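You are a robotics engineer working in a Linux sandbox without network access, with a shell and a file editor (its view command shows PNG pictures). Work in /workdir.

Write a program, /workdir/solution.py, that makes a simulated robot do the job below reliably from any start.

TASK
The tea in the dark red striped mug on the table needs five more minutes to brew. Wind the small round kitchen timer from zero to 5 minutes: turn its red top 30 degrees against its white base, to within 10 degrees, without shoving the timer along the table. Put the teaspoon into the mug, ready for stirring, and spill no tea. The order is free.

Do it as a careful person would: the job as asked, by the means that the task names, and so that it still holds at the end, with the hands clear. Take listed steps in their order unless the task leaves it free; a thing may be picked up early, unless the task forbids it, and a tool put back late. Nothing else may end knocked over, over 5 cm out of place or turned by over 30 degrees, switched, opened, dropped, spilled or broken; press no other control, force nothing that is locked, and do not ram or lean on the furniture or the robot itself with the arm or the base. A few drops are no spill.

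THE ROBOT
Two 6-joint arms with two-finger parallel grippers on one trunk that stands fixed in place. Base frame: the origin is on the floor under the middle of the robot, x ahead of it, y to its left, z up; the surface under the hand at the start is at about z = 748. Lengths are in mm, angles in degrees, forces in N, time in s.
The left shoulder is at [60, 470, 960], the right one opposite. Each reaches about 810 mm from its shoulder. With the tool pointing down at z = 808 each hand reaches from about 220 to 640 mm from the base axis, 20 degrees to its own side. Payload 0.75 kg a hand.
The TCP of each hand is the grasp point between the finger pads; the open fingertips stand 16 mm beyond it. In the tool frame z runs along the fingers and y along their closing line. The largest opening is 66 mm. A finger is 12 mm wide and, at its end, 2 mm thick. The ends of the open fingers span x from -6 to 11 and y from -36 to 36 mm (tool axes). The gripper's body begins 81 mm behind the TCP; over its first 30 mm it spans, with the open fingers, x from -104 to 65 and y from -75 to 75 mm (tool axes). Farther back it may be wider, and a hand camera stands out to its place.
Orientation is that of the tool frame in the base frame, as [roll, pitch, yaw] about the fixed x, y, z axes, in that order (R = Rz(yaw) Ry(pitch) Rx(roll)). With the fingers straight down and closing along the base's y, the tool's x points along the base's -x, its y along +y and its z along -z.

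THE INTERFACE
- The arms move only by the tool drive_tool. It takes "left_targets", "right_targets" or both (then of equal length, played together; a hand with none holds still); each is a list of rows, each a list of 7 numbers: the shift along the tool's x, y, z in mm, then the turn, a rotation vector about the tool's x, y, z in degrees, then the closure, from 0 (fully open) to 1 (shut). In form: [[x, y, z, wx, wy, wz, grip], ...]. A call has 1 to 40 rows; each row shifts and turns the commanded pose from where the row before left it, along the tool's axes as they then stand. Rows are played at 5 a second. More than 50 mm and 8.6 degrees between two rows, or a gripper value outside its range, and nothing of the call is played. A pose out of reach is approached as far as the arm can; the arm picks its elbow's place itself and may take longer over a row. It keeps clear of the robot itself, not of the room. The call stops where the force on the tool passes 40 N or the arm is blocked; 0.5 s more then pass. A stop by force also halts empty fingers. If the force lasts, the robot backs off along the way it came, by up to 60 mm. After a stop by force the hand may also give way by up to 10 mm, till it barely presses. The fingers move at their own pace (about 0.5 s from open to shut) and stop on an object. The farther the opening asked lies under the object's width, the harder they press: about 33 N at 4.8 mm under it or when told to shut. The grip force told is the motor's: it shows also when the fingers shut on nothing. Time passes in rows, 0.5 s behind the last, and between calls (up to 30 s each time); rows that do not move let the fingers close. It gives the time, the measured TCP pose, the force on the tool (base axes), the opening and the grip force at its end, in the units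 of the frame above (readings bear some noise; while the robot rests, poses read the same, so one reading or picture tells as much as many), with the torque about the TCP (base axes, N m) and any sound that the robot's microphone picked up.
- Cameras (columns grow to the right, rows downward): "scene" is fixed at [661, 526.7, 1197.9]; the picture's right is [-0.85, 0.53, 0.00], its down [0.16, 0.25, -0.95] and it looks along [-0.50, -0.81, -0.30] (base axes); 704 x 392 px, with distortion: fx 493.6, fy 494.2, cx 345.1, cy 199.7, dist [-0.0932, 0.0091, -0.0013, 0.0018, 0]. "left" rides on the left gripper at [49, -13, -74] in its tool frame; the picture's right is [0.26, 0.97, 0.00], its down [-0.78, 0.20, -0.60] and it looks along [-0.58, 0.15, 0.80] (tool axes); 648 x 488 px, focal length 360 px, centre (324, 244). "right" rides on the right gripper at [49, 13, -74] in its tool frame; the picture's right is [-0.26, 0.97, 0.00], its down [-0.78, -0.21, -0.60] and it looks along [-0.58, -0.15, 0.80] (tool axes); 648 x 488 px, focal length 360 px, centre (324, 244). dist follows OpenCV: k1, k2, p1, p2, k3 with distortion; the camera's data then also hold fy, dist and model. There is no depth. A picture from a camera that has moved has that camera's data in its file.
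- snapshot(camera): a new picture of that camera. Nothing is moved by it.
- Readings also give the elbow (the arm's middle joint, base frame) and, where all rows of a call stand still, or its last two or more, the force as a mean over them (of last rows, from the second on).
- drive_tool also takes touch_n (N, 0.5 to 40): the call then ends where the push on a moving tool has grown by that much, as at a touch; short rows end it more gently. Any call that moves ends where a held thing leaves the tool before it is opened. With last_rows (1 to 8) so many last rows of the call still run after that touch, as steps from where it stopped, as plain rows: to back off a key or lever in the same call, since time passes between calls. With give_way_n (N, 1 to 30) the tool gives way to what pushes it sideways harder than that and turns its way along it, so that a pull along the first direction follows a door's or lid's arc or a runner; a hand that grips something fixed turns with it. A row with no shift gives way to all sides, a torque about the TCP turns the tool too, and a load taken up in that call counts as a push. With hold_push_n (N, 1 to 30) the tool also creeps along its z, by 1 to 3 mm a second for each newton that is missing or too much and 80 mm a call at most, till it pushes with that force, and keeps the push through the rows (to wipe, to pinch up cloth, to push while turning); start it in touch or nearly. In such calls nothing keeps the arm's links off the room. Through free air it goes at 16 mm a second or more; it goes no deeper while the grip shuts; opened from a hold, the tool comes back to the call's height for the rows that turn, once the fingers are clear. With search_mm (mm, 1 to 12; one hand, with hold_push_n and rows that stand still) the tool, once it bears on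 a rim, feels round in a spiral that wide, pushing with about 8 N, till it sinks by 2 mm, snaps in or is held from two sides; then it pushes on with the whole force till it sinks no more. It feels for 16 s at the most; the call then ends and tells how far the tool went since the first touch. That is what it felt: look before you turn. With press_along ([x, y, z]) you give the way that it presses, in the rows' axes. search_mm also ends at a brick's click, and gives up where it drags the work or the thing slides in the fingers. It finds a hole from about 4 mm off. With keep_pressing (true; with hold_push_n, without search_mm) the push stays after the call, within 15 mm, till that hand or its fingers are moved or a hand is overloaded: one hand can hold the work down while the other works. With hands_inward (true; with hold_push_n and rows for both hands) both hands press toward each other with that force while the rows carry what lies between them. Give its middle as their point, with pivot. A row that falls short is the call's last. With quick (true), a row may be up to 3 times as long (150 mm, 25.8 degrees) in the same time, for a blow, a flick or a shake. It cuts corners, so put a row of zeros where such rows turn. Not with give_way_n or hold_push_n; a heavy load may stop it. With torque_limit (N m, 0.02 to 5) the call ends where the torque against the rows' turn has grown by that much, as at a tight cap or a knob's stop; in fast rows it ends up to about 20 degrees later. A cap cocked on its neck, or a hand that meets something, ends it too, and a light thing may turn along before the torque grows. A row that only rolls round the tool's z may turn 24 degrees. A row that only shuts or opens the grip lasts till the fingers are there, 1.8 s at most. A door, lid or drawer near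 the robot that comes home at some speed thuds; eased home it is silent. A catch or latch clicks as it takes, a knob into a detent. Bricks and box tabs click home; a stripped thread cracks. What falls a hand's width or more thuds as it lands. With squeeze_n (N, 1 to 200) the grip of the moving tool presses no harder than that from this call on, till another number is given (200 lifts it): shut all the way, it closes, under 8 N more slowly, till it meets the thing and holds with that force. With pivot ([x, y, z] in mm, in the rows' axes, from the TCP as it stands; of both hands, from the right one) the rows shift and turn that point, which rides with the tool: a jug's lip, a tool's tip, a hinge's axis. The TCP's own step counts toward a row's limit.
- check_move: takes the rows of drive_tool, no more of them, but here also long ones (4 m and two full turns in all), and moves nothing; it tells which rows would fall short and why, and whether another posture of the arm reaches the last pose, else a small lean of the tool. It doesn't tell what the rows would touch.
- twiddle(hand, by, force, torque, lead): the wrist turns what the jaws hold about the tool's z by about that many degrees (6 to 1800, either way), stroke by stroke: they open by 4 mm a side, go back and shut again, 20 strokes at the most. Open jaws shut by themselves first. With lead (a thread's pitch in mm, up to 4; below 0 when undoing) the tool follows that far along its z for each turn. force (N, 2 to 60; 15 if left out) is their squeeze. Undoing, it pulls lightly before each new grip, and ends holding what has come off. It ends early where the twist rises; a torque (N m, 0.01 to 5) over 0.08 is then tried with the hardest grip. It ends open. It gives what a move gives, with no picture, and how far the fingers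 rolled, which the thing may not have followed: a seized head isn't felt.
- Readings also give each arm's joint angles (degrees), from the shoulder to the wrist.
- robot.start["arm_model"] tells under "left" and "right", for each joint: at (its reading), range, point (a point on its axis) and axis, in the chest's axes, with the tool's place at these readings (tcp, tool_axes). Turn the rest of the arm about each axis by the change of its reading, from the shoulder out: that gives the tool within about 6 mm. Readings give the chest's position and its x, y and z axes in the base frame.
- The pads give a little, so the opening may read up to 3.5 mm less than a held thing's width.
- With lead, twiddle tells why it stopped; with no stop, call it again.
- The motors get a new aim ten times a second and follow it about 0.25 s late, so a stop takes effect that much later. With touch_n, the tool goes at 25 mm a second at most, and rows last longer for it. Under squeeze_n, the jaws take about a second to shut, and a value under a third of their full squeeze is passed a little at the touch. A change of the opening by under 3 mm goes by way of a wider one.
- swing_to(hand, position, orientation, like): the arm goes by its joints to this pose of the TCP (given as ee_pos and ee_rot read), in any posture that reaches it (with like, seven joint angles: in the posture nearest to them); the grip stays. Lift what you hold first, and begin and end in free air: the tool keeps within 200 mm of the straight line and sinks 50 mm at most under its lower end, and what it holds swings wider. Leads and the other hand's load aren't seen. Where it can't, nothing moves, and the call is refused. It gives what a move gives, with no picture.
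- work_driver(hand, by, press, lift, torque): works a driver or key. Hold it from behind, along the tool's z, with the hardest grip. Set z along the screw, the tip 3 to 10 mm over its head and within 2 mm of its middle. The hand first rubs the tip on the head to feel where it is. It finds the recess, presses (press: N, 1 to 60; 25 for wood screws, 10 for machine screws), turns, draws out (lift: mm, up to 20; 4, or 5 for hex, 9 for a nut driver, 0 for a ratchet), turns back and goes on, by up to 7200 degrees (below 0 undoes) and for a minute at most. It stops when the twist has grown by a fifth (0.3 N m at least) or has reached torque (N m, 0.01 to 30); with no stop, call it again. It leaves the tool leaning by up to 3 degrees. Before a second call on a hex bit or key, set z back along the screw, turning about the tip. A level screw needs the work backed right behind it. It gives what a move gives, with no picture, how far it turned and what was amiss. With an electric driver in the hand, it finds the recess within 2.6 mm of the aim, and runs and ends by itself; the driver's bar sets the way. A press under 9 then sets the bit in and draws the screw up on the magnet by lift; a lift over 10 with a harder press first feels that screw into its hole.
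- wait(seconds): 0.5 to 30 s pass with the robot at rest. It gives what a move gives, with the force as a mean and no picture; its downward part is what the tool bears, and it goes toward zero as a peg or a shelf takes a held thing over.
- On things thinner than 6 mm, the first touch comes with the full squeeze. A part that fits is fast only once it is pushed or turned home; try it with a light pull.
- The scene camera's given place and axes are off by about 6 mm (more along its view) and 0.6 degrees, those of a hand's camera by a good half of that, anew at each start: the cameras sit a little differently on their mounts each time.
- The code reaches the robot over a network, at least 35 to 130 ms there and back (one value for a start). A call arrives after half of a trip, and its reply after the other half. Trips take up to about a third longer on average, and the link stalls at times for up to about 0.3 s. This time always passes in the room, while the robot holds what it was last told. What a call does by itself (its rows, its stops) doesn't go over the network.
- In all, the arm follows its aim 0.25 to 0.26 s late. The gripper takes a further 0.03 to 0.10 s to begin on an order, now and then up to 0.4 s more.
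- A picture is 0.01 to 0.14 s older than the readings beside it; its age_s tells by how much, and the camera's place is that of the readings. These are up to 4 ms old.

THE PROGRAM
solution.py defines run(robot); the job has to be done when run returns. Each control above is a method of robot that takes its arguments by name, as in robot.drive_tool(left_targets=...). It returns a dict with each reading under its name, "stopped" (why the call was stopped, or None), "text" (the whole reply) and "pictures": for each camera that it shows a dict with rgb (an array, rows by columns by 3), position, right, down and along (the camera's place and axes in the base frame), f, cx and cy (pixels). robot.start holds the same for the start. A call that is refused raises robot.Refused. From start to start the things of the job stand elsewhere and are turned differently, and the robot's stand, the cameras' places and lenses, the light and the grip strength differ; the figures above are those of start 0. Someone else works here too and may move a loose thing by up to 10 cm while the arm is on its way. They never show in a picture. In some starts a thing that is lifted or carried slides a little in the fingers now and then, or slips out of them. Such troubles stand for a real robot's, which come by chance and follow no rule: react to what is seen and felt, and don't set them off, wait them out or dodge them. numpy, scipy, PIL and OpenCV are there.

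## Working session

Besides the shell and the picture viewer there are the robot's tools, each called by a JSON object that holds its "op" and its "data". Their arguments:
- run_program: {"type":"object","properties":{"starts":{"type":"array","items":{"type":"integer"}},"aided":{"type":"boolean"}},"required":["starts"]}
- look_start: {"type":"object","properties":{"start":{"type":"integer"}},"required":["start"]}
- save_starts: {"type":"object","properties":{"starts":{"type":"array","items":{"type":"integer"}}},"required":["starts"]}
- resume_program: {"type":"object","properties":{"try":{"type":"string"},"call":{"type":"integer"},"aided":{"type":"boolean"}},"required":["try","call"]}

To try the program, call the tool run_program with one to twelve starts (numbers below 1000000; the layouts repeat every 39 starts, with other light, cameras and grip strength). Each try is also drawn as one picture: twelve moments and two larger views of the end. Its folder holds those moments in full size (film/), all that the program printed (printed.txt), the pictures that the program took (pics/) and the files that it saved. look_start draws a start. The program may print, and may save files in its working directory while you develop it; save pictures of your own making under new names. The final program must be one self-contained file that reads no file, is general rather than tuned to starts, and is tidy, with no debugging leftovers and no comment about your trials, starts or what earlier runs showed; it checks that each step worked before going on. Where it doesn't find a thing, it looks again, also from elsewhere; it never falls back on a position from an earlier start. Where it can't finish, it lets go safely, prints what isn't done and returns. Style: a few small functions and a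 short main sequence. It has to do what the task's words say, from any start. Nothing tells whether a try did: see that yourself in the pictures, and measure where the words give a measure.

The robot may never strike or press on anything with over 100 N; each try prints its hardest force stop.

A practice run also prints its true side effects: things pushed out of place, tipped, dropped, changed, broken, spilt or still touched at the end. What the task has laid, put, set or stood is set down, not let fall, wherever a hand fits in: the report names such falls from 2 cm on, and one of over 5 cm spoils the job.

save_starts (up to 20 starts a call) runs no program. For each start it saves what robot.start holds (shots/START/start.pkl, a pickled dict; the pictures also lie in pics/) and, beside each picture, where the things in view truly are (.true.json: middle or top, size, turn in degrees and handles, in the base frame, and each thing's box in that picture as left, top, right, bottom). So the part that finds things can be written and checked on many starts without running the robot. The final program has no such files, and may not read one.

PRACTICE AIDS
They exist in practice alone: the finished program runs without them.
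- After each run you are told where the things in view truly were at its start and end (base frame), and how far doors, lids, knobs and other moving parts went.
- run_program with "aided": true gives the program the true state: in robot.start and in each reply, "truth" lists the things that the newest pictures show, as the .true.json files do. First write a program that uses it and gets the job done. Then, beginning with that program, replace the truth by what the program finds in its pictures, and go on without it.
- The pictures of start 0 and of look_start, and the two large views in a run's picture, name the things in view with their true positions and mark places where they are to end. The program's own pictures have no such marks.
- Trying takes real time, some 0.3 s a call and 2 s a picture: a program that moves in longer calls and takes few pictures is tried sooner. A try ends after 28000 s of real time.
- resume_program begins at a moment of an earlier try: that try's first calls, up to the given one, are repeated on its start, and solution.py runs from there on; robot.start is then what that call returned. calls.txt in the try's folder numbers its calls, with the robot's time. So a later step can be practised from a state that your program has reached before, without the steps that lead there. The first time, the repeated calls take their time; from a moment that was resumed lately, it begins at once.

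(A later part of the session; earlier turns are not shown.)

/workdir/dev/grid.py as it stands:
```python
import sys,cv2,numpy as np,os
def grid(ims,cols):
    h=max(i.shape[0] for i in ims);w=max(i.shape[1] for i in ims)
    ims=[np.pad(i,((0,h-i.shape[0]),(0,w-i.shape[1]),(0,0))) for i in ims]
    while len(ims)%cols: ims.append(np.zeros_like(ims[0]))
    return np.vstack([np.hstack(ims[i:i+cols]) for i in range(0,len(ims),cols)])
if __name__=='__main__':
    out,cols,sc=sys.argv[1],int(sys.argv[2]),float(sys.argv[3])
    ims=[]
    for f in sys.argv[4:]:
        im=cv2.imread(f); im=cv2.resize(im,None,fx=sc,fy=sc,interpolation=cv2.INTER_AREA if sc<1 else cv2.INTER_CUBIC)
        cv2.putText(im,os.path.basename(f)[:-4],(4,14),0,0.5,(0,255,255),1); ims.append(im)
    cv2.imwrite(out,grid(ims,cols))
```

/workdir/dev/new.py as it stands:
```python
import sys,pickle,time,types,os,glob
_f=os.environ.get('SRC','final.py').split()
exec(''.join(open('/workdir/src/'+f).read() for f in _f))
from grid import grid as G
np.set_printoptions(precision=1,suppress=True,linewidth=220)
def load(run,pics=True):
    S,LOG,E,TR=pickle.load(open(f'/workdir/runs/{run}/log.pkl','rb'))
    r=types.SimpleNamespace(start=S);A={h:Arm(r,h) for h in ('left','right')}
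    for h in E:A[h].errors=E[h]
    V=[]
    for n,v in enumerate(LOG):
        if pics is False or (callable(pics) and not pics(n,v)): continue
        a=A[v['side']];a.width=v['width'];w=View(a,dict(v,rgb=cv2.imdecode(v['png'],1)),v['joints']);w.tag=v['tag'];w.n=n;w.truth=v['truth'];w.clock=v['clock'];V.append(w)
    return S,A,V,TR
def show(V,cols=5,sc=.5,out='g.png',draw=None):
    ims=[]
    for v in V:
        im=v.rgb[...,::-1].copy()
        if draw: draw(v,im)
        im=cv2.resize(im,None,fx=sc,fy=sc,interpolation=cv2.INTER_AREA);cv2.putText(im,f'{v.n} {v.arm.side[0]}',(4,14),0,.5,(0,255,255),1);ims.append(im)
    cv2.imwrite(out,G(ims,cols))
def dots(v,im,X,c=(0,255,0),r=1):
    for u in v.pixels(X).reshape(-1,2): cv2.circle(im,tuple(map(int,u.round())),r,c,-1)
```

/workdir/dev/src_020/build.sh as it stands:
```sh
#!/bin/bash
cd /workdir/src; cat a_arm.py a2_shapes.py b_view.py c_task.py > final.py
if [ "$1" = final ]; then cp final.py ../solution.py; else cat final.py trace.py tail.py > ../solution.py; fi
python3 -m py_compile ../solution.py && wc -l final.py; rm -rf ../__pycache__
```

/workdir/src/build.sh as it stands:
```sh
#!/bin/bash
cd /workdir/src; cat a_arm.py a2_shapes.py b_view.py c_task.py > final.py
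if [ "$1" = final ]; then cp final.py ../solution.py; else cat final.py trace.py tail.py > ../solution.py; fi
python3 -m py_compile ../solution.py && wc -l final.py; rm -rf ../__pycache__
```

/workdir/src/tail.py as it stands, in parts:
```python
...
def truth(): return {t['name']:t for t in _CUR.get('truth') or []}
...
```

```bash
cd /workdir/dev; python3 - <<'E'
from new import *
for run in ('032_start135','032_start121'):
    S,A,V,TR=load(run,lambda n,v:'put_spoon' in v['tag'] or 'find' in v['tag'])
    for v in V[-3:]: print(run,v.n,v.tag,v.truth.get('teaspoon'))
E
grep -v "follow_spoon\|score\|pick_out\|outline_timer\|spot\|find\|mug_pose" ../runs/032_start121/log.txt | cut -c1-200 | sed -n 6,40p
```

```text
032_start135 36 keep_trying>pick_up_spoon>find {'name': 'teaspoon', 'centre': [486.0, -88.0, 752.0], 'size': [135.0, 26.0, 8.0], 'yaw': -174.0, 'tilt': 0, 'foot_top_z': [748.0, 756.0]}
032_start135 43 keep_trying>find {'name': 'teaspoon', 'centre': [554.0, 14.0, 812.0], 'size': [135.0, 26.0, 8.0], 'yaw': -99.0, 'tilt': 60, 'foot_top_z': [751.0, 872.0]}
032_start135 44 keep_trying>find {'name': 'teaspoon', 'centre': [554.0, 14.0, 812.0], 'size': [135.0, 26.0, 8.0], 'yaw': -99.0, 'tilt': 60, 'foot_top_z': [751.0, 872.0]}
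032_start121 45 keep_trying>pick_up_spoon>find {'name': 'teaspoon', 'centre': [430.0, -164.0, 752.0], 'size': [135.0, 26.0, 8.0], 'yaw': -103.0, 'tilt': 0, 'foot_top_z': [748.0, 756.0]}
032_start121 52 keep_trying>find {'name': 'teaspoon', 'centre': [594.0, -141.0, 815.0], 'size': [135.0, 26.0, 8.0], 'yaw': -128.0, 'tilt': 66, 'foot_top_z': [752.0, 878.0]}
032_start121 53 keep_trying>find {'name': 'teaspoon', 'centre': [594.0, -141.0, 815.0], 'size': [135.0, 26.0, 8.0], 'yaw': -128.0, 'tilt': 66, 'foot_top_z': [752.0, 878.0]}
   side_view l [ 600.5 -181.3  750.    -0.4] -> v17 #48 v17 t107.4
  sight_mug l r {} -> ([ 600.5 -181.3  750.    -0.4],v17,v18) #51 v18 t115.0
   plan_pinch r [ 439.9 -235.4  750.   258. ] A -> (-88.00,0,-4,0) #53 v19 t118.2
   pinch_spoon r [ 439.9 -235.4  750.   258. ] (-88.00,0,-4,0) -> [ 438.9 -235.2  751.   257.6] #74 v24 t142.9
  pick_up_spoon r {} A -> [112.7  -0.   17.7] #75 v24 t145.5
  plan_lean r [ 599.9 -181.6  751.   280. ] [112.7  -0.   17.7] A -> (50,27.00) #75 v24 t145.5
  side_view l [ 600.5 -181.3  750.    -0.4] -> v25 #80 v25 t158.4
      stay 0.42 [ 581.2 -158.8  750.     1.7] d=0.4
  swivelled_tip v17 v25 [ 607.7 -126.9  970.3] A [112.7  -0.   17.7] -> None #80 v25 t158.4
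   lay_back r -> None #95 v25 t191.1
  withdraw l r -> None #99 v25 t201.3
   side_view l [ 599.6 -181.4  751.    -0.4] -> v28 #107 v28 t215.9
  sight_mug l r {} -> ([ 599.6 -181.4  751.    -0.4],v28,v29) #110 v29 t223.5
    tour r [6] 0 -> [6] #122 v35 t243.3
   plan_pinch r [ 440.3 -232.9  751.   257.3] A -> (-88.00,0,-4,0) #124 v36 t247.8
   pinch_spoon r [ 440.3 -232.9  751.   257.3] (-88.00,0,-4,0) -> [ 439.5 -232.7  751.1  257.2] #146 v41 t273.6
   !! 147 drive_tool stopped in row 9 (right hand): the held thing left the tool; the commanded pose is now the measured one {}
  pick_up_spoon RAISED Trouble('stopped in row 9 (right hand): the held thing left the tool; the commanded pose is now the measured one')
  withdraw l r -> None #156 v41 t290.6
   side_view l [ 599.6 -181.5  751.1    1.1] -> v43 #162 v43 t302.8
  sight_mug l r {} -> ([ 599.6 -181.5  751.1    1.1],v43,v44) #165 v44 t310.4
   plan_pinch r [ 435.1 -225.2  751.1  255.7] A -> (-88.00,0,-4,0) #167 v45 t313.5
   pinch_spoon r [ 435.1 -225.2  751.1  255.7] (-88.00,0,-4,0) -> [ 433.7 -224.9  751.3  255. ] #188 v50 t337.6
  pick_up_spoon r {} A -> [113.9  -0.   18.6] #189 v50 t340.2
  plan_lean r [ 599.4 -181.9  751.3  280. ] [113.9  -0.   18.6] A -> (50,27.00) #189 v50 t340.2
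  side_view l [ 599.6 -181.5  751.1    1.1] -> v51 #194 v51 t353.0
      stay 0.43 [ 580.9 -158.6  750.     1.5] d=0.7
  swivelled_tip v43 v51 [ 607.8 -124.5  970.2] A [113.9  -0.   18.6] -> None #194 v51 t353.0
  stand_spoon r [ 599.4 -181.9  751.3  280. ] [113.9  -0.   18.6] (50,27.00) -> None #199 v51 t362.0
  withdraw l r -> None #206 v51 t379.3
 keep_trying <function put_spoon_in_mug at  (l,r) {} -> True #209 v52 t384.8
  withdraw l r -> None #215 v52 t395.4
 keep_trying <function _trace.<locals>.g at (l,r) -> True #215 v52 t395.4
  plan_grip l [415.2 113.8 750.   -1.9] -> (-45.10,0) #218 v53 t401.1
  read_scale l [415.2 113.8 750.   -1.9] -45.10 0 -> ([416.6 115.1 752.1   0. ],-1.00,None) #221 v54 t406.1
```

View /workdir/runs/032_start135/film.png

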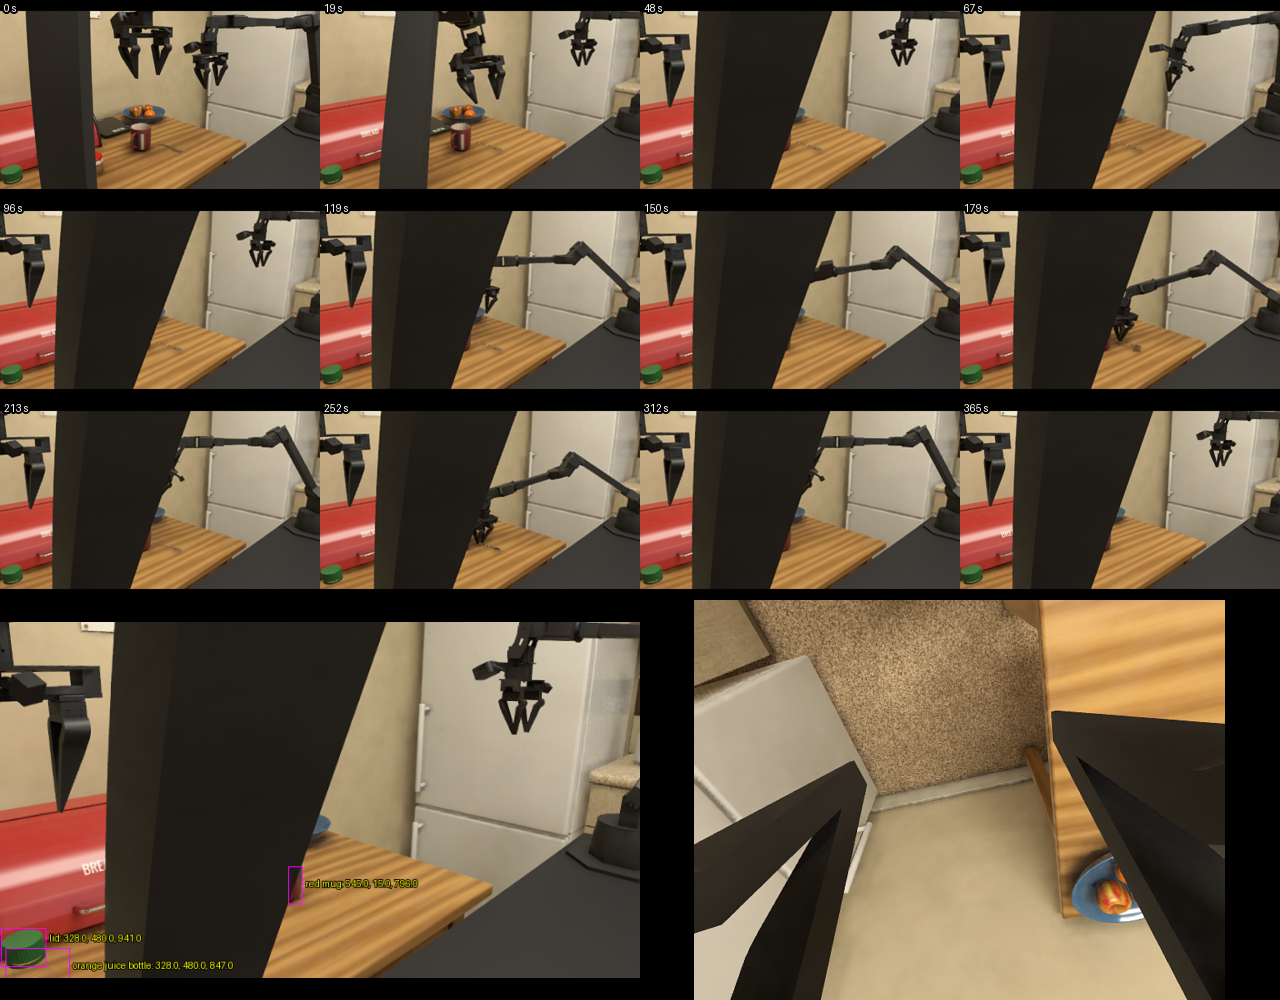

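```bash
cd /workdir/src; ./build.sh final; cmp final.py ../solution.py && cp final.py ../dev/final_033.py; grep -n -i "truth\|open(\|pickle\|imwrite\|start [0-9]\|trial\|debug" ../solution.py; awk 'length>120' ../solution.py; python3 -m pyflakes ../solution.py 2>&1 | head
```

```text
910 final.py
python3.13: No module named pyflakes
```

{"op": "run_program", "data": {"starts": [30,31,32,33,34,35,36,37,38,215,222,198]}}

```text
start 30: the program ran to its end; ended at 246 s after 132 calls; force stops 0; side effects: none; picture: runs/033_start30/film.png
truly, at the start (base frame, mm): dial middle [285.0, 102.0, 796.0], turned to 0.0 degrees (shut 0.0, open 355.0); teaspoon middle [323.0, -131.0, 752.0], turned 92.0 degrees; red mug middle [419.0, -133.0, 796.0], turned 9.0 degrees; kitchen timer middle [285.0, 102.0, 765.0], turned 96.0 degrees; lid middle [292.0, 380.0, 941.0], turned -90.0 degrees; orange juice bottle middle [292.0, 380.0, 847.0], turned -90.0 degrees; bread bin lid middle [684.0, 200.0, 864.0], turned to -0.0 degrees (shut 0.0, open 78.0)
truly, at the end (base frame, mm): dial middle [285.0, 102.0, 796.0], turned to 29.9 degrees (shut 0.0, open 355.0); teaspoon middle [404.0, -119.0, 813.0], turned -93.0 degrees; red mug middle [419.0, -133.0, 796.0], turned 9.0 degrees; lid middle [292.0, 380.0, 941.0], turned -90.0 degrees; orange juice bottle middle [292.0, 380.0, 847.0], turned -90.0 degrees
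truly, parts that move: dial turns from 0 (shut) to 355 (open) degrees: 0 at the start, 0 to 31.9 on the way, 29.9 at the end; bread bin lid turns from 0 (shut) to 78 (open) degrees: -0 at the start, -0 to -0 on the way, -0 at the end; kitchen scale tare button slides from 0 (shut) to 2 (open) mm: -0 at the start, -0 to -0 on the way, -0 at the end

start 31: the program ran to its end; ended at 259 s after 133 calls; force stops 0; side effects: none; picture: runs/033_start31/film.png
truly, at the start (base frame, mm): dial middle [434.0, 158.0, 796.0], turned to 0.0 degrees (shut 0.0, open 355.0); teaspoon middle [389.0, -57.0, 752.0], turned 118.0 degrees; red mug middle [498.0, -246.0, 796.0], turned -41.0 degrees; lid middle [317.0, 380.0, 941.0], turned -90.0 degrees; kitchen timer middle [434.0, 158.0, 765.0], turned 0.0 degrees; orange juice bottle middle [317.0, 380.0, 847.0], turned -90.0 degrees; bread bin lid middle [734.0, 200.0, 864.0], turned to -0.0 degrees (shut 0.0, open 78.0)
truly, at the end (base frame, mm): dial middle [434.0, 158.0, 796.0], turned to 29.7 degrees (shut 0.0, open 355.0); teaspoon middle [489.0, -221.0, 812.0], turned -111.0 degrees; red mug middle [498.0, -246.0, 796.0], turned -41.0 degrees; lid middle [317.0, 380.0, 941.0], turned -90.0 degrees; orange juice bottle middle [317.0, 380.0, 847.0], turned -90.0 degrees
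truly, parts that move: dial turns from 0 (shut) to 355 (open) degrees: 0 at the start, 0 to 31.8 on the way, 29.7 at the end; bread bin lid turns from 0 (shut) to 78 (open) degrees: -0 at the start, -0 to -0 on the way, -0 at the end; kitchen scale tare button slides from 0 (shut) to 2 (open) mm: -0 at the start, -0 to -0 on the way, -0 at the end

start 32: the program ran to its end; ended at 340 s after 174 calls; force stops 0; side effects: none; picture: runs/033_start32/film.png
truly, at the start (base frame, mm): dial middle [363.0, 35.0, 796.0], turned to 0.0 degrees (shut 0.0, open 355.0); teaspoon middle [426.0, -197.0, 752.0], turned 41.0 degrees; red mug middle [554.0, -283.0, 796.0], turned 71.0 degrees; kitchen timer middle [363.0, 35.0, 765.0], turned -22.0 degrees; lid middle [300.0, 330.0, 941.0], turned -90.0 degrees; orange juice bottle middle [300.0, 330.0, 847.0], turned -90.0 degrees
truly, at the end (base frame, mm): dial middle [364.0, 35.0, 796.0], turned to 29.8 degrees (shut 0.0, open 355.0); teaspoon middle [560.0, -280.0, 816.0], turned -122.0 degrees; red mug middle [554.0, -283.0, 796.0], turned 71.0 degrees; lid middle [300.0, 330.0, 941.0], turned -90.0 degrees; orange juice bottle middle [300.0, 330.0, 847.0], turned -90.0 degrees
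truly, parts that move: dial turns from 0 (shut) to 355 (open) degrees: 0 at the start, 0 to 31.9 on the way, 29.8 at the end; bread bin lid turns from 0 (shut) to 78 (open) degrees: -0 at the start, -0 to -0 on the way, -0 at the end; kitchen scale tare button slides from 0 (shut) to 2 (open) mm: -0 at the start, -0 to -0 on the way, -0 at the end
put_spoon_in_mug: the teaspoon is no longer under the hand

start 33: the program ran to its end; ended at 252 s after 133 calls; force stops 0; side effects: none; picture: runs/033_start33/film.png
truly, at the start (base frame, mm): dial middle [475.0, 140.0, 796.0], turned to 0.0 degrees (shut 0.0, open 355.0); teaspoon middle [422.0, -291.0, 752.0], turned -65.0 degrees; red mug middle [484.0, -141.0, 796.0], turned 68.0 degrees; lid middle [350.0, 312.0, 941.0], turned -90.0 degrees; kitchen timer middle [475.0, 140.0, 765.0], turned 158.0 degrees; orange juice bottle middle [350.0, 312.0, 847.0], turned -90.0 degrees; bread bin lid middle [685.0, 200.0, 864.0], turned to -0.0 degrees (shut 0.0, open 78.0)
truly, at the end (base frame, mm): dial middle [475.0, 139.0, 796.0], turned to 30.4 degrees (shut 0.0, open 355.0); teaspoon middle [485.0, -142.0, 812.0], turned -109.0 degrees; red mug middle [484.0, -141.0, 796.0], turned 68.0 degrees; lid middle [350.0, 312.0, 941.0], turned -90.0 degrees; orange juice bottle middle [350.0, 312.0, 847.0], turned -90.0 degrees
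truly, parts that move: dial turns from 0 (shut) to 355 (open) degrees: 0 at the start, 0 to 32.4 on the way, 30.4 at the end; bread bin lid turns from 0 (shut) to 78 (open) degrees: -0 at the start, -0 to -0 on the way, -0 at the end; kitchen scale tare button slides from 0 (shut) to 2 (open) mm: -0 at the start, -0 to -0 on the way, -0 at the end

start 34: the program ran to its end; ended at 253 s after 134 calls; force stops 0; side effects: none; picture: runs/033_start34/film.png
truly, at the start (base frame, mm): dial middle [388.0, 122.0, 796.0], turned to 0.0 degrees (shut 0.0, open 355.0); teaspoon middle [446.0, -175.0, 752.0], turned 9.0 degrees; red mug middle [582.0, -231.0, 796.0], turned -107.0 degrees; lid middle [350.0, 286.0, 941.0], turned -90.0 degrees; kitchen timer middle [388.0, 122.0, 765.0], turned 119.0 degrees; orange juice bottle middle [350.0, 286.0, 847.0], turned -90.0 degrees; bread bin lid middle [685.0, 150.0, 864.0], turned to -0.0 degrees (shut 0.0, open 78.0)
truly, at the end (base frame, mm): dial middle [388.0, 122.0, 796.0], turned to 29.5 degrees (shut 0.0, open 355.0); teaspoon middle [609.0, -217.0, 816.0], turned 167.0 degrees; red mug middle [582.0, -231.0, 796.0], turned -107.0 degrees; lid middle [350.0, 286.0, 941.0], turned -90.0 degrees; orange juice bottle middle [350.0, 286.0, 847.0], turned -90.0 degrees
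truly, parts that move: dial turns from 0 (shut) to 355 (open) degrees: 0 at the start, 0 to 31.5 on the way, 29.5 at the end; bread bin lid turns from 0 (shut) to 78 (open) degrees: -0 at the start, -0 to -0 on the way, -0 at the end; kitchen scale tare button slides from 0 (shut) to 2 (open) mm: -0 at the start, -0 to -0 on the way, -0 at the end

start 35: the program ran to its end; ended at 291 s after 148 calls; force stops 0; side effects: none; picture: runs/033_start35/film.png
truly, at the start (base frame, mm): dial middle [560.0, -76.0, 796.0], turned to 0.0 degrees (shut 0.0, open 355.0); teaspoon middle [352.0, -287.0, 752.0], turned 63.0 degrees; red mug middle [535.0, -260.0, 796.0], turned 4.0 degrees; lid middle [350.0, 277.0, 941.0], turned -90.0 degrees; orange juice bottle middle [350.0, 277.0, 847.0], turned -90.0 degrees
truly, at the end (base frame, mm): dial middle [561.0, -76.0, 796.0], turned to 30.3 degrees (shut 0.0, open 355.0); teaspoon middle [523.0, -247.0, 812.0], turned -110.0 degrees; red mug middle [535.0, -260.0, 796.0], turned 4.0 degrees; lid middle [350.0, 277.0, 941.0], turned -90.0 degrees; orange juice bottle middle [350.0, 277.0, 847.0], turned -90.0 degrees
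truly, parts that move: dial turns from 0 (shut) to 355 (open) degrees: 0 at the start, 0 to 32.2 on the way, 30.3 at the end; bread bin lid turns from 0 (shut) to 78 (open) degrees: -0 at the start, -0 to -0 on the way, -0 at the end; kitchen scale tare button slides from 0 (shut) to 2 (open) mm: -0 at the start, -0 to -0 on the way, -0 at the end

start 36: the program ran to its end; ended at 246 s after 131 calls; force stops 0; side effects: none; picture: runs/033_start36/film.png
truly, at the start (base frame, mm): dial middle [410.0, 44.0, 796.0], turned to 0.0 degrees (shut 0.0, open 355.0); teaspoon middle [346.0, -132.0, 752.0], turned -107.0 degrees; red mug middle [568.0, -140.0, 796.0], turned -48.0 degrees; kitchen timer middle [410.0, 44.0, 765.0], turned 126.0 degrees; lid middle [350.0, 381.0, 941.0], turned -90.0 degrees; orange juice bottle middle [350.0, 381.0, 847.0], turned -90.0 degrees
truly, at the end (base frame, mm): dial middle [410.0, 44.0, 796.0], turned to 29.5 degrees (shut 0.0, open 355.0); teaspoon middle [561.0, -111.0, 813.0], turned -111.0 degrees; red mug middle [568.0, -140.0, 796.0], turned -48.0 degrees; lid middle [350.0, 381.0, 941.0], turned -90.0 degrees; orange juice bottle middle [350.0, 381.0, 847.0], turned -90.0 degrees
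truly, parts that move: dial turns from 0 (shut) to 355 (open) degrees: 0 at the start, 0 to 31.6 on the way, 29.5 at the end; bread bin lid turns from 0 (shut) to 78 (open) degrees: -0 at the start, -0 to -0 on the way, -0 at the end; kitchen scale tare button slides from 0 (shut) to 2 (open) mm: -0 at the start, -0 to -0 on the way, -0 at the end

start 37: the program ran to its end; ended at 349 s after 188 calls; force stops 0; side effects: none; picture: runs/033_start37/film.png
truly, at the start (base frame, mm): dial middle [357.0, 113.0, 796.0], turned to 0.0 degrees (shut 0.0, open 355.0); teaspoon middle [385.0, -252.0, 752.0], turned -51.0 degrees; red mug middle [570.0, -230.0, 796.0], turned 167.0 degrees; lid middle [350.0, 295.0, 941.0], turned -90.0 degrees; kitchen timer middle [357.0, 113.0, 765.0], turned -33.0 degrees; orange juice bottle middle [350.0, 295.0, 847.0], turned -90.0 degrees
truly, at the end (base frame, mm): dial middle [356.0, 113.0, 796.0], turned to 30.3 degrees (shut 0.0, open 355.0); teaspoon middle [598.0, -215.0, 816.0], turned -121.0 degrees; red mug middle [570.0, -230.0, 796.0], turned 167.0 degrees; lid middle [350.0, 295.0, 941.0], turned -90.0 degrees; orange juice bottle middle [350.0, 295.0, 847.0], turned -90.0 degrees
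truly, parts that move: dial turns from 0 (shut) to 355 (open) degrees: 0 at the start, 0 to 32.2 on the way, 30.3 at the end; bread bin lid turns from 0 (shut) to 78 (open) degrees: -0 at the start, -0 to -0 on the way, -0 at the end; kitchen scale tare button slides from 0 (shut) to 2 (open) mm: -0 at the start, -0 to -0 on the way, -0 at the end
put_spoon_in_mug: the teaspoon did not come up with the hand

start 38: the program ran to its end; ended at 246 s after 133 calls; force stops 0; side effects: none; picture: runs/033_start38/film.png
truly, at the start (base frame, mm): dial middle [402.0, -90.0, 796.0], turned to 0.0 degrees (shut 0.0, open 355.0); teaspoon middle [337.0, -227.0, 752.0], turned -28.0 degrees; red mug middle [548.0, -243.0, 796.0], turned -52.0 degrees; lid middle [350.0, 322.0, 941.0], turned -90.0 degrees; orange juice bottle middle [350.0, 322.0, 847.0], turned -90.0 degrees; kitchen timer middle [402.0, -90.0, 765.0], turned 43.0 degrees; bread bin lid middle [685.0, 200.0, 864.0], turned to -0.0 degrees (shut 0.0, open 78.0)
truly, at the end (base frame, mm): dial middle [403.0, -90.0, 796.0], turned to 29.8 degrees (shut 0.0, open 355.0); teaspoon middle [543.0, -215.0, 813.0], turned -111.0 degrees; red mug middle [548.0, -243.0, 796.0], turned -52.0 degrees; lid middle [350.0, 322.0, 941.0], turned -90.0 degrees; orange juice bottle middle [350.0, 322.0, 847.0], turned -90.0 degrees
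truly, parts that move: dial turns from 0 (shut) to 355 (open) degrees: 0 at the start, 0 to 31.7 on the way, 29.8 at the end; bread bin lid turns from 0 (shut) to 78 (open) degrees: -0 at the start, -0 to -0 on the way, -0 at the end; kitchen scale tare button slides from 0 (shut) to 2 (open) mm: -0 at the start, -0 to -0 on the way, -0 at the end

start 215: the program ran to its end; ended at 248 s after 131 calls; force stops 0; side effects: none; picture: runs/033_start215/film.png
truly, at the start (base frame, mm): dial middle [501.0, 173.0, 796.0], turned to 0.0 degrees (shut 0.0, open 355.0); teaspoon middle [512.0, -65.0, 752.0], turned 107.0 degrees; red mug middle [648.0, -210.0, 796.0], turned -82.0 degrees; kitchen timer middle [501.0, 173.0, 765.0], turned 136.0 degrees; lid middle [415.0, 430.0, 941.0], turned -90.0 degrees; orange juice bottle middle [415.0, 430.0, 847.0], turned -90.0 degrees
truly, at the end (base frame, mm): dial middle [501.0, 173.0, 796.0], turned to 29.8 degrees (shut 0.0, open 355.0); teaspoon middle [656.0, -181.0, 813.0], turned -121.0 degrees; red mug middle [648.0, -210.0, 796.0], turned -82.0 degrees; lid middle [415.0, 430.0, 941.0], turned -90.0 degrees; orange juice bottle middle [415.0, 430.0, 847.0], turned -90.0 degrees
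truly, parts that move: dial turns from 0 (shut) to 355 (open) degrees: 0 at the start, 0 to 31.6 on the way, 29.8 at the end; bread bin lid turns from 0 (shut) to 78 (open) degrees: -0 at the start, -0 to -0 on the way, -0 at the end; kitchen scale tare button slides from 0 (shut) to 2 (open) mm: -0 at the start, -0 to -0 on the way, -0 at the end

start 222: the program ran to its end; ended at 247 s after 132 calls; force stops 0; side effects: none; picture: runs/033_start222/film.png
truly, at the start (base frame, mm): dial middle [558.0, 199.0, 796.0], turned to 0.0 degrees (shut 0.0, open 355.0); teaspoon middle [470.0, -176.0, 752.0], turned -103.0 degrees; red mug middle [552.0, -86.0, 796.0], turned -91.0 degrees; lid middle [362.0, 430.0, 941.0], turned -90.0 degrees; orange juice bottle middle [362.0, 430.0, 847.0], turned -90.0 degrees
truly, at the end (base frame, mm): dial middle [558.0, 199.0, 796.0], turned to 29.9 degrees (shut 0.0, open 355.0); red mug middle [552.0, -86.0, 796.0], turned -91.0 degrees; lid middle [362.0, 430.0, 941.0], turned -90.0 degrees; orange juice bottle middle [362.0, 430.0, 847.0], turned -90.0 degrees
truly, parts that move: dial turns from 0 (shut) to 355 (open) degrees: 0 at the start, 0 to 31.9 on the way, 29.9 at the end; bread bin lid turns from 0 (shut) to 78 (open) degrees: -0 at the start, -0 to -0 on the way, -0 at the end; kitchen scale tare button slides from 0 (shut) to 2 (open) mm: -0 at the start, -0 to -0 on the way, -0 at the end

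start 198: the program ran to its end; ended at 386 s after 204 calls; force stops 0; side effects: none; picture: runs/033_start198/film.png
truly, at the start (base frame, mm): dial middle [556.0, 70.0, 796.0], turned to 0.0 degrees (shut 0.0, open 355.0); teaspoon middle [329.0, -145.0, 752.0], turned -8.0 degrees; red mug middle [534.0, -261.0, 796.0], turned 77.0 degrees; lid middle [350.0, 303.0, 941.0], turned -90.0 degrees; orange juice bottle middle [350.0, 303.0, 847.0], turned -90.0 degrees; kitchen timer middle [556.0, 70.0, 765.0], turned -103.0 degrees; bread bin lid middle [685.0, 250.0, 864.0], turned to -0.0 degrees (shut 0.0, open 78.0); satsuma middle [722.0, -290.0, 783.0], turned -8.0 degrees
truly, at the end (base frame, mm): dial middle [556.0, 71.0, 796.0], turned to 31.8 degrees (shut 0.0, open 355.0); teaspoon middle [542.0, -263.0, 814.0], turned -121.0 degrees; red mug middle [534.0, -261.0, 796.0], turned 77.0 degrees; lid middle [350.0, 303.0, 941.0], turned -90.0 degrees; orange juice bottle middle [350.0, 303.0, 847.0], turned -90.0 degrees
truly, parts that move: dial turns from 0 (shut) to 355 (open) degrees: 0 at the start, 0 to 33.8 on the way, 31.8 at the end; bread bin lid turns from 0 (shut) to 78 (open) degrees: -0 at the start, -0 to -0 on the way, -0 at the end; kitchen scale tare button slides from 0 (shut) to 2 (open) mm: -0 at the start, -0 to -0 on the way, -0 at the end
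put_spoon_in_mug: the teaspoon is no longer under the hand
put_spoon_in_mug: stopped in row 8 (right hand): the held thing left the tool; the commanded pose is now the measured one
```

```bash
cd /workdir/runs; ls 033_start222 033_start222/pics | head -90 | tr '\n' ' '; echo; sed -n 90,135p 033_start222/calls.txt | cut -c1-110; python3 - <<'E'
import numpy as np
D={30:(404,-119,419,-133,9),31:(489,-221,498,-246,-41),32:(560,-280,554,-283,71),33:(485,-142,484,-141,68),34:(609,-217,582,-231,-107),35:(523,-247,535,-260,4),36:(561,-111,568,-140,-48),37:(598,-215,570,-230,167),38:(543,-215,548,-243,-52),215:(656,-181,648,-210,-82),198:(542,-263,534,-261,77)}
for k,(sx,sy,mx,my,a) in D.items():
    c=np.array([mx,my])-18.5*np.array([np.cos(np.radians(a)),np.sin(np.radians(a))]); print(k,round(np.hypot(sx-c[0],sy-c[1]),1),end='; ')
E
```

```text
033_start222: calls.txt film film.png pics printed.txt solution.py  033_start222/pics: 000_left.json 000_left.png 000_right.json 000_right.png 000_scene.json 000_scene.png 011_left.json 011_left.png 014_left.json 014_left.png 016_left.json 016_left.png 019_left.json 019_left.png 022_left.json 022_left.png 024_left.json 024_left.png 027_left.json 027_left.png 029_left.json 029_left.png 034_right.json 034_right.png 037_right.json 037_right.png 039_right.json 039_right.png 042_right.json 042_right.png 045_right.json 045_right.png 047_right.json 047_right.png 050_right.json 050_right.png 052_right.json 052_right.png 059_right.json 059_right.png 063_left.json 063_left.png 067_right.json 067_right.png 069_right.json 069_right.png 074_right.json 074_right.png 076_right.json 076_right.png 078_right.json 078_right.png 081_right.json 081_right.png 086_right.json 086_right.png 100_left.json 100_left.png 119_right.json 119_right.png 130_left.json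 130_left.png 133_left.json 133_left.png 137_left.json 137_left.png 140_left.json 140_left.png 144_left.json 144_left.png 151_left.json 151_left.png 
90 176.4 s swing_to
91 178.6 s drive_tool
92 185.3 s drive_tool
93 186.1 s swing_to
94 191.6 s drive_tool
95 191.7 s snapshot
96 193.2 s wait
97 194.0 s swing_to
98 195.9 s drive_tool
99 197.0 s wait
100 197.8 s swing_to
101 199.0 s drive_tool
102 204.3 s drive_tool
103 205.1 s swing_to
104 209.5 s drive_tool
105 209.6 s snapshot
106 212.2 s drive_tool
107 214.1 s drive_tool
108 214.2 s snapshot
109 216.3 s drive_tool
110 217.5 s drive_tool
111 217.6 s snapshot
112 218.9 s drive_tool
113 219.9 s drive_tool
114 220.0 s snapshot
115 221.2 s drive_tool
116 222.3 s drive_tool
117 223.5 s drive_tool
118 223.6 s snapshot
119 224.6 s drive_tool
120 228.1 s drive_tool
121 229.1 s drive_tool
122 231.3 s drive_tool
123 233.3 s drive_tool
124 233.4 s snapshot
125 234.6 s wait
126 235.5 s swing_to
127 236.7 s drive_tool
128 238.9 s drive_tool
129 243.2 s drive_tool
130 244.3 s wait
131 245.1 s swing_to
132 246.9 s drive_tool
30 17.2; 31 13.8; 32 23.8; 33 18.0; 34 21.9; 35 15.7; 36 16.2; 37 21.6; 38 14.9; 215 15.0; 198 20.1; 
```

```bash
cd /workdir/dev; python3 - <<'E'
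import glob,cv2
from grid import grid as G
ims=[]
for s in (30,31,32,33,34,35,36,37,38,215,222,198):
    fs=sorted(glob.glob(f'/workdir/runs/033_start{s}/pics/*.png'))
    print(s,len(fs),[f[-13:-4].strip('/') for f in fs[-13:]] if s==35 else '')
    im=cv2.imread(fs[-7]); im=cv2.resize(im[0:300,150:500],None,fx=1,fy=1); cv2.putText(im,str(s),(4,20),0,.7,(0,255,255),2); ims.append(im)
cv2.imwrite('g.png',G(ims,4))
fs=sorted(glob.glob(f'/workdir/runs/033_start35/pics/*.png'))[19:]
ims=[]
for f in fs:
    im=cv2.resize(cv2.imread(f),None,fx=.42,fy=.42,interpolation=cv2.INTER_AREA);cv2.putText(im,f[-13:-4],(4,14),0,.5,(0,255,255),1);ims.append(im)
cv2.imwrite('g2.png',G(ims,5))
E
```

```text
30 36 
31 36 
32 50 
33 36 
34 36 
35 40 ['087_right', '103_left', '108_right', '111_left', '115_right', '121_left', '139_right', '149_right', '152_right', '155_right', '158_right', '162_right', '169_right']
36 36 
37 52 
38 36 
215 36 
222 36 
198 52 
```

View /workdir/dev/g.png

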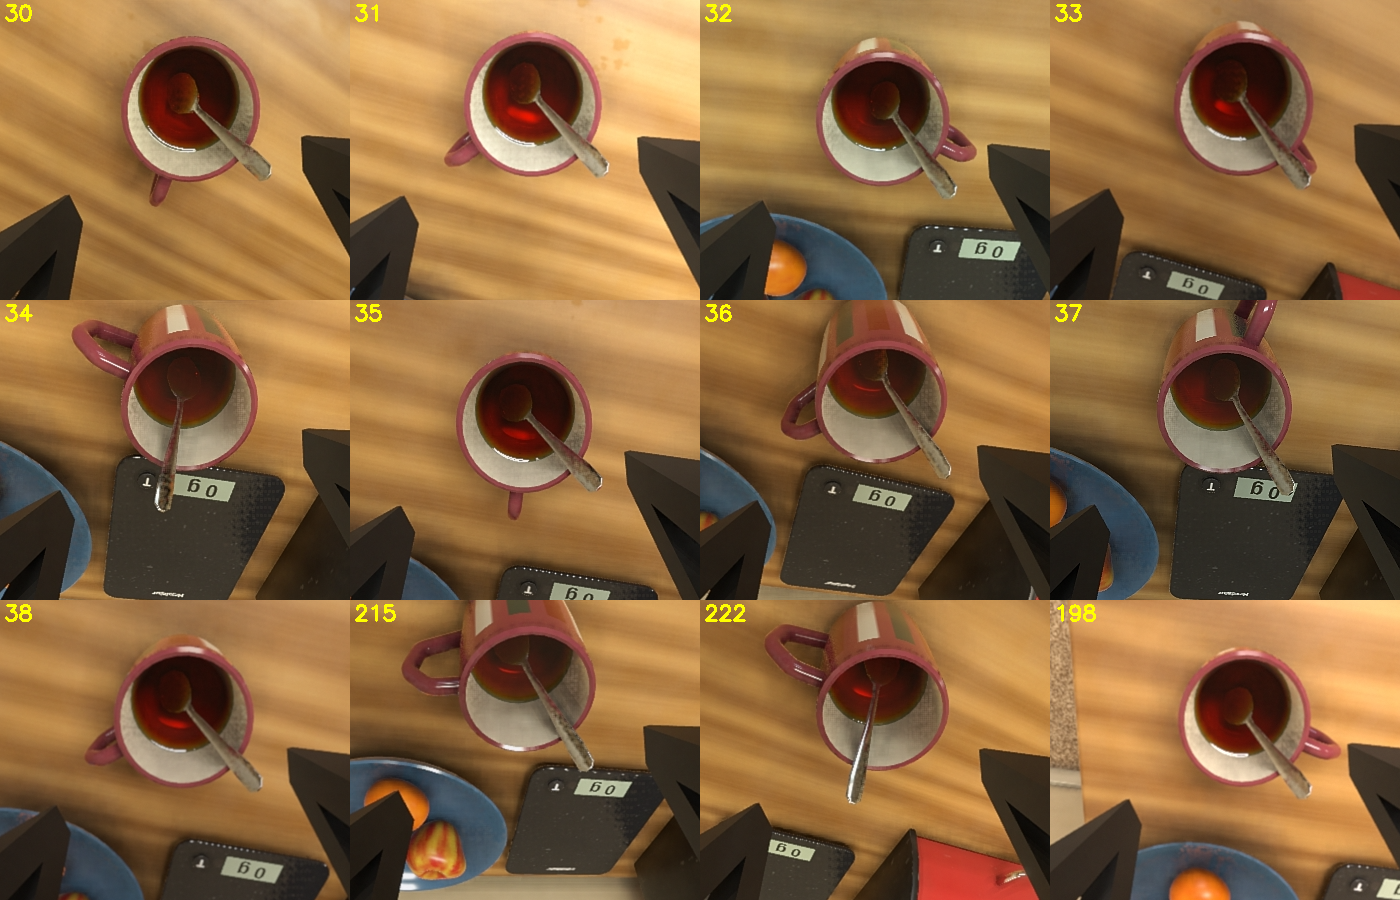

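View /workdir/dev/g2.png

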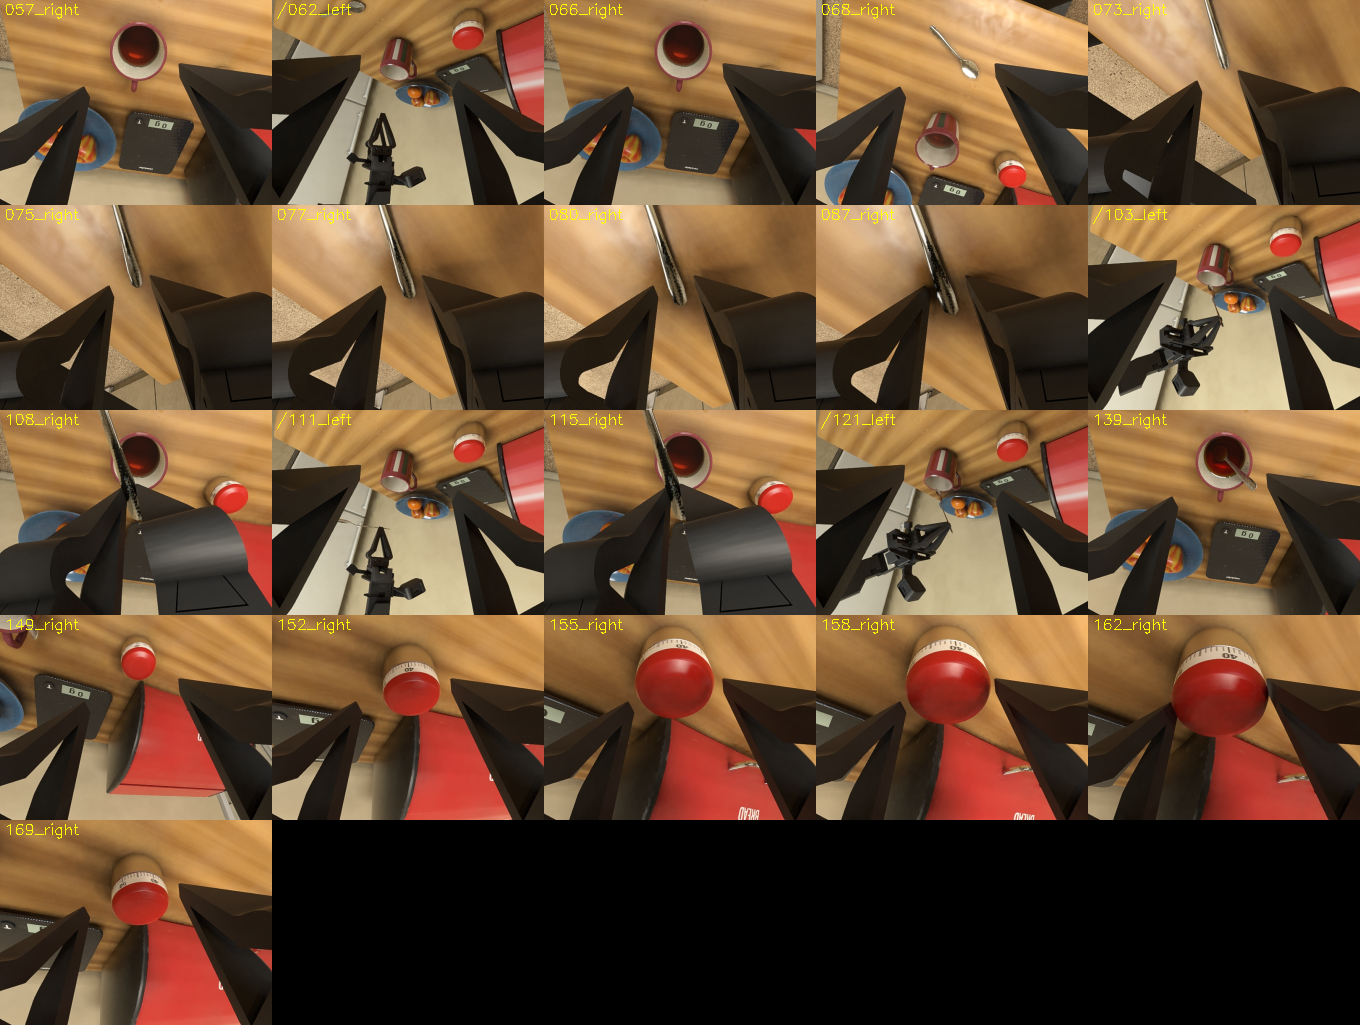

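```bash
cd /workdir/dev; python3 - <<'E'
import glob,cv2
from grid import grid as G
def L(s): return sorted(glob.glob(f'/workdir/runs/033_start{s}/pics/*.png'))
ims=[]
def add(s,idx):
    fs=L(s)
    for i in idx:
        im=cv2.resize(cv2.imread(fs[i]),None,fx=.36,fy=.36,interpolation=cv2.INTER_AREA);cv2.putText(im,f'{s}:{i}',(4,14),0,.5,(0,255,255),1);ims.append(im)
add(32,[22,23,24,25,27,28,36]); add(37,[22,27,28,30,31,32,38]); add(198,[22,23,24,25,27,28,29]); add(198,[33,34,35,37,38,39,40])
cv2.imwrite('g.png',G(ims,7))
fs=L(31); cv2.imwrite('g2.png',G([cv2.imread(fs[i])[0:300,150:560] for i in (19,-7)],2))
E
sed -n 68,80p ../runs/033_start37/calls.txt
```

```text
68 141.0 s drive_tool
69 141.1 s snapshot
70 142.2 s drive_tool
71 144.1 s drive_tool
72 144.9 s swing_to
73 145.9 s drive_tool
74 146.9 s drive_tool
75 148.5 s drive_tool
76 151.1 s drive_tool
77 152.2 s wait
78 153.0 s swing_to
79 154.8 s drive_tool
80 155.8 s wait
```

View /workdir/dev/g.png

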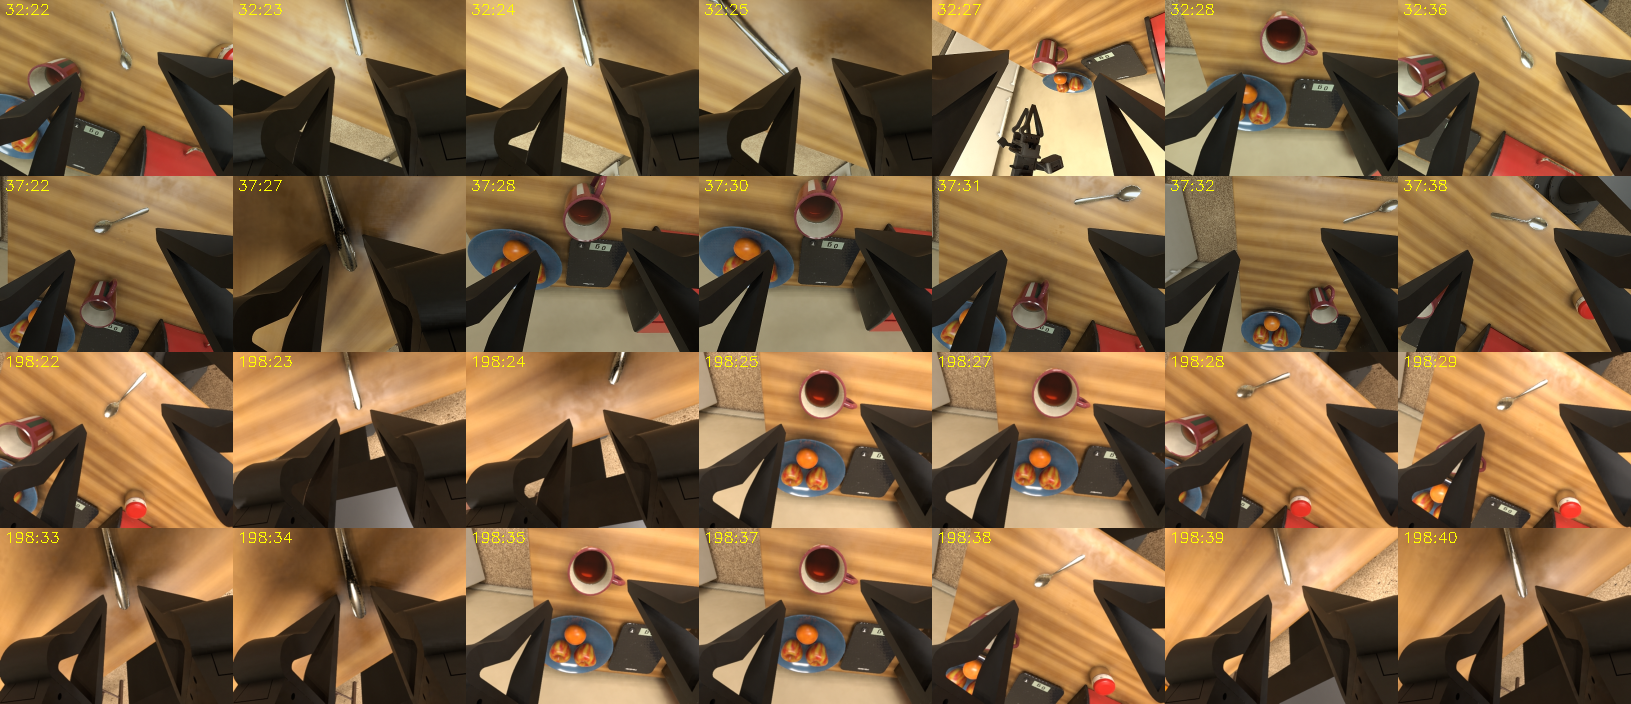

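View /workdir/dev/g2.png

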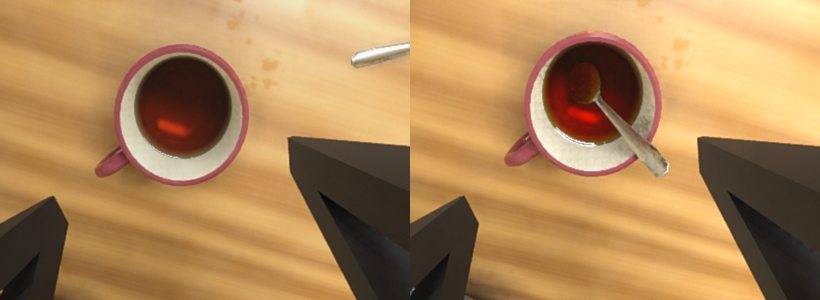

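```bash
cd /workdir; cmp solution.py dev/final_033.py
```

```text
(no output)
```

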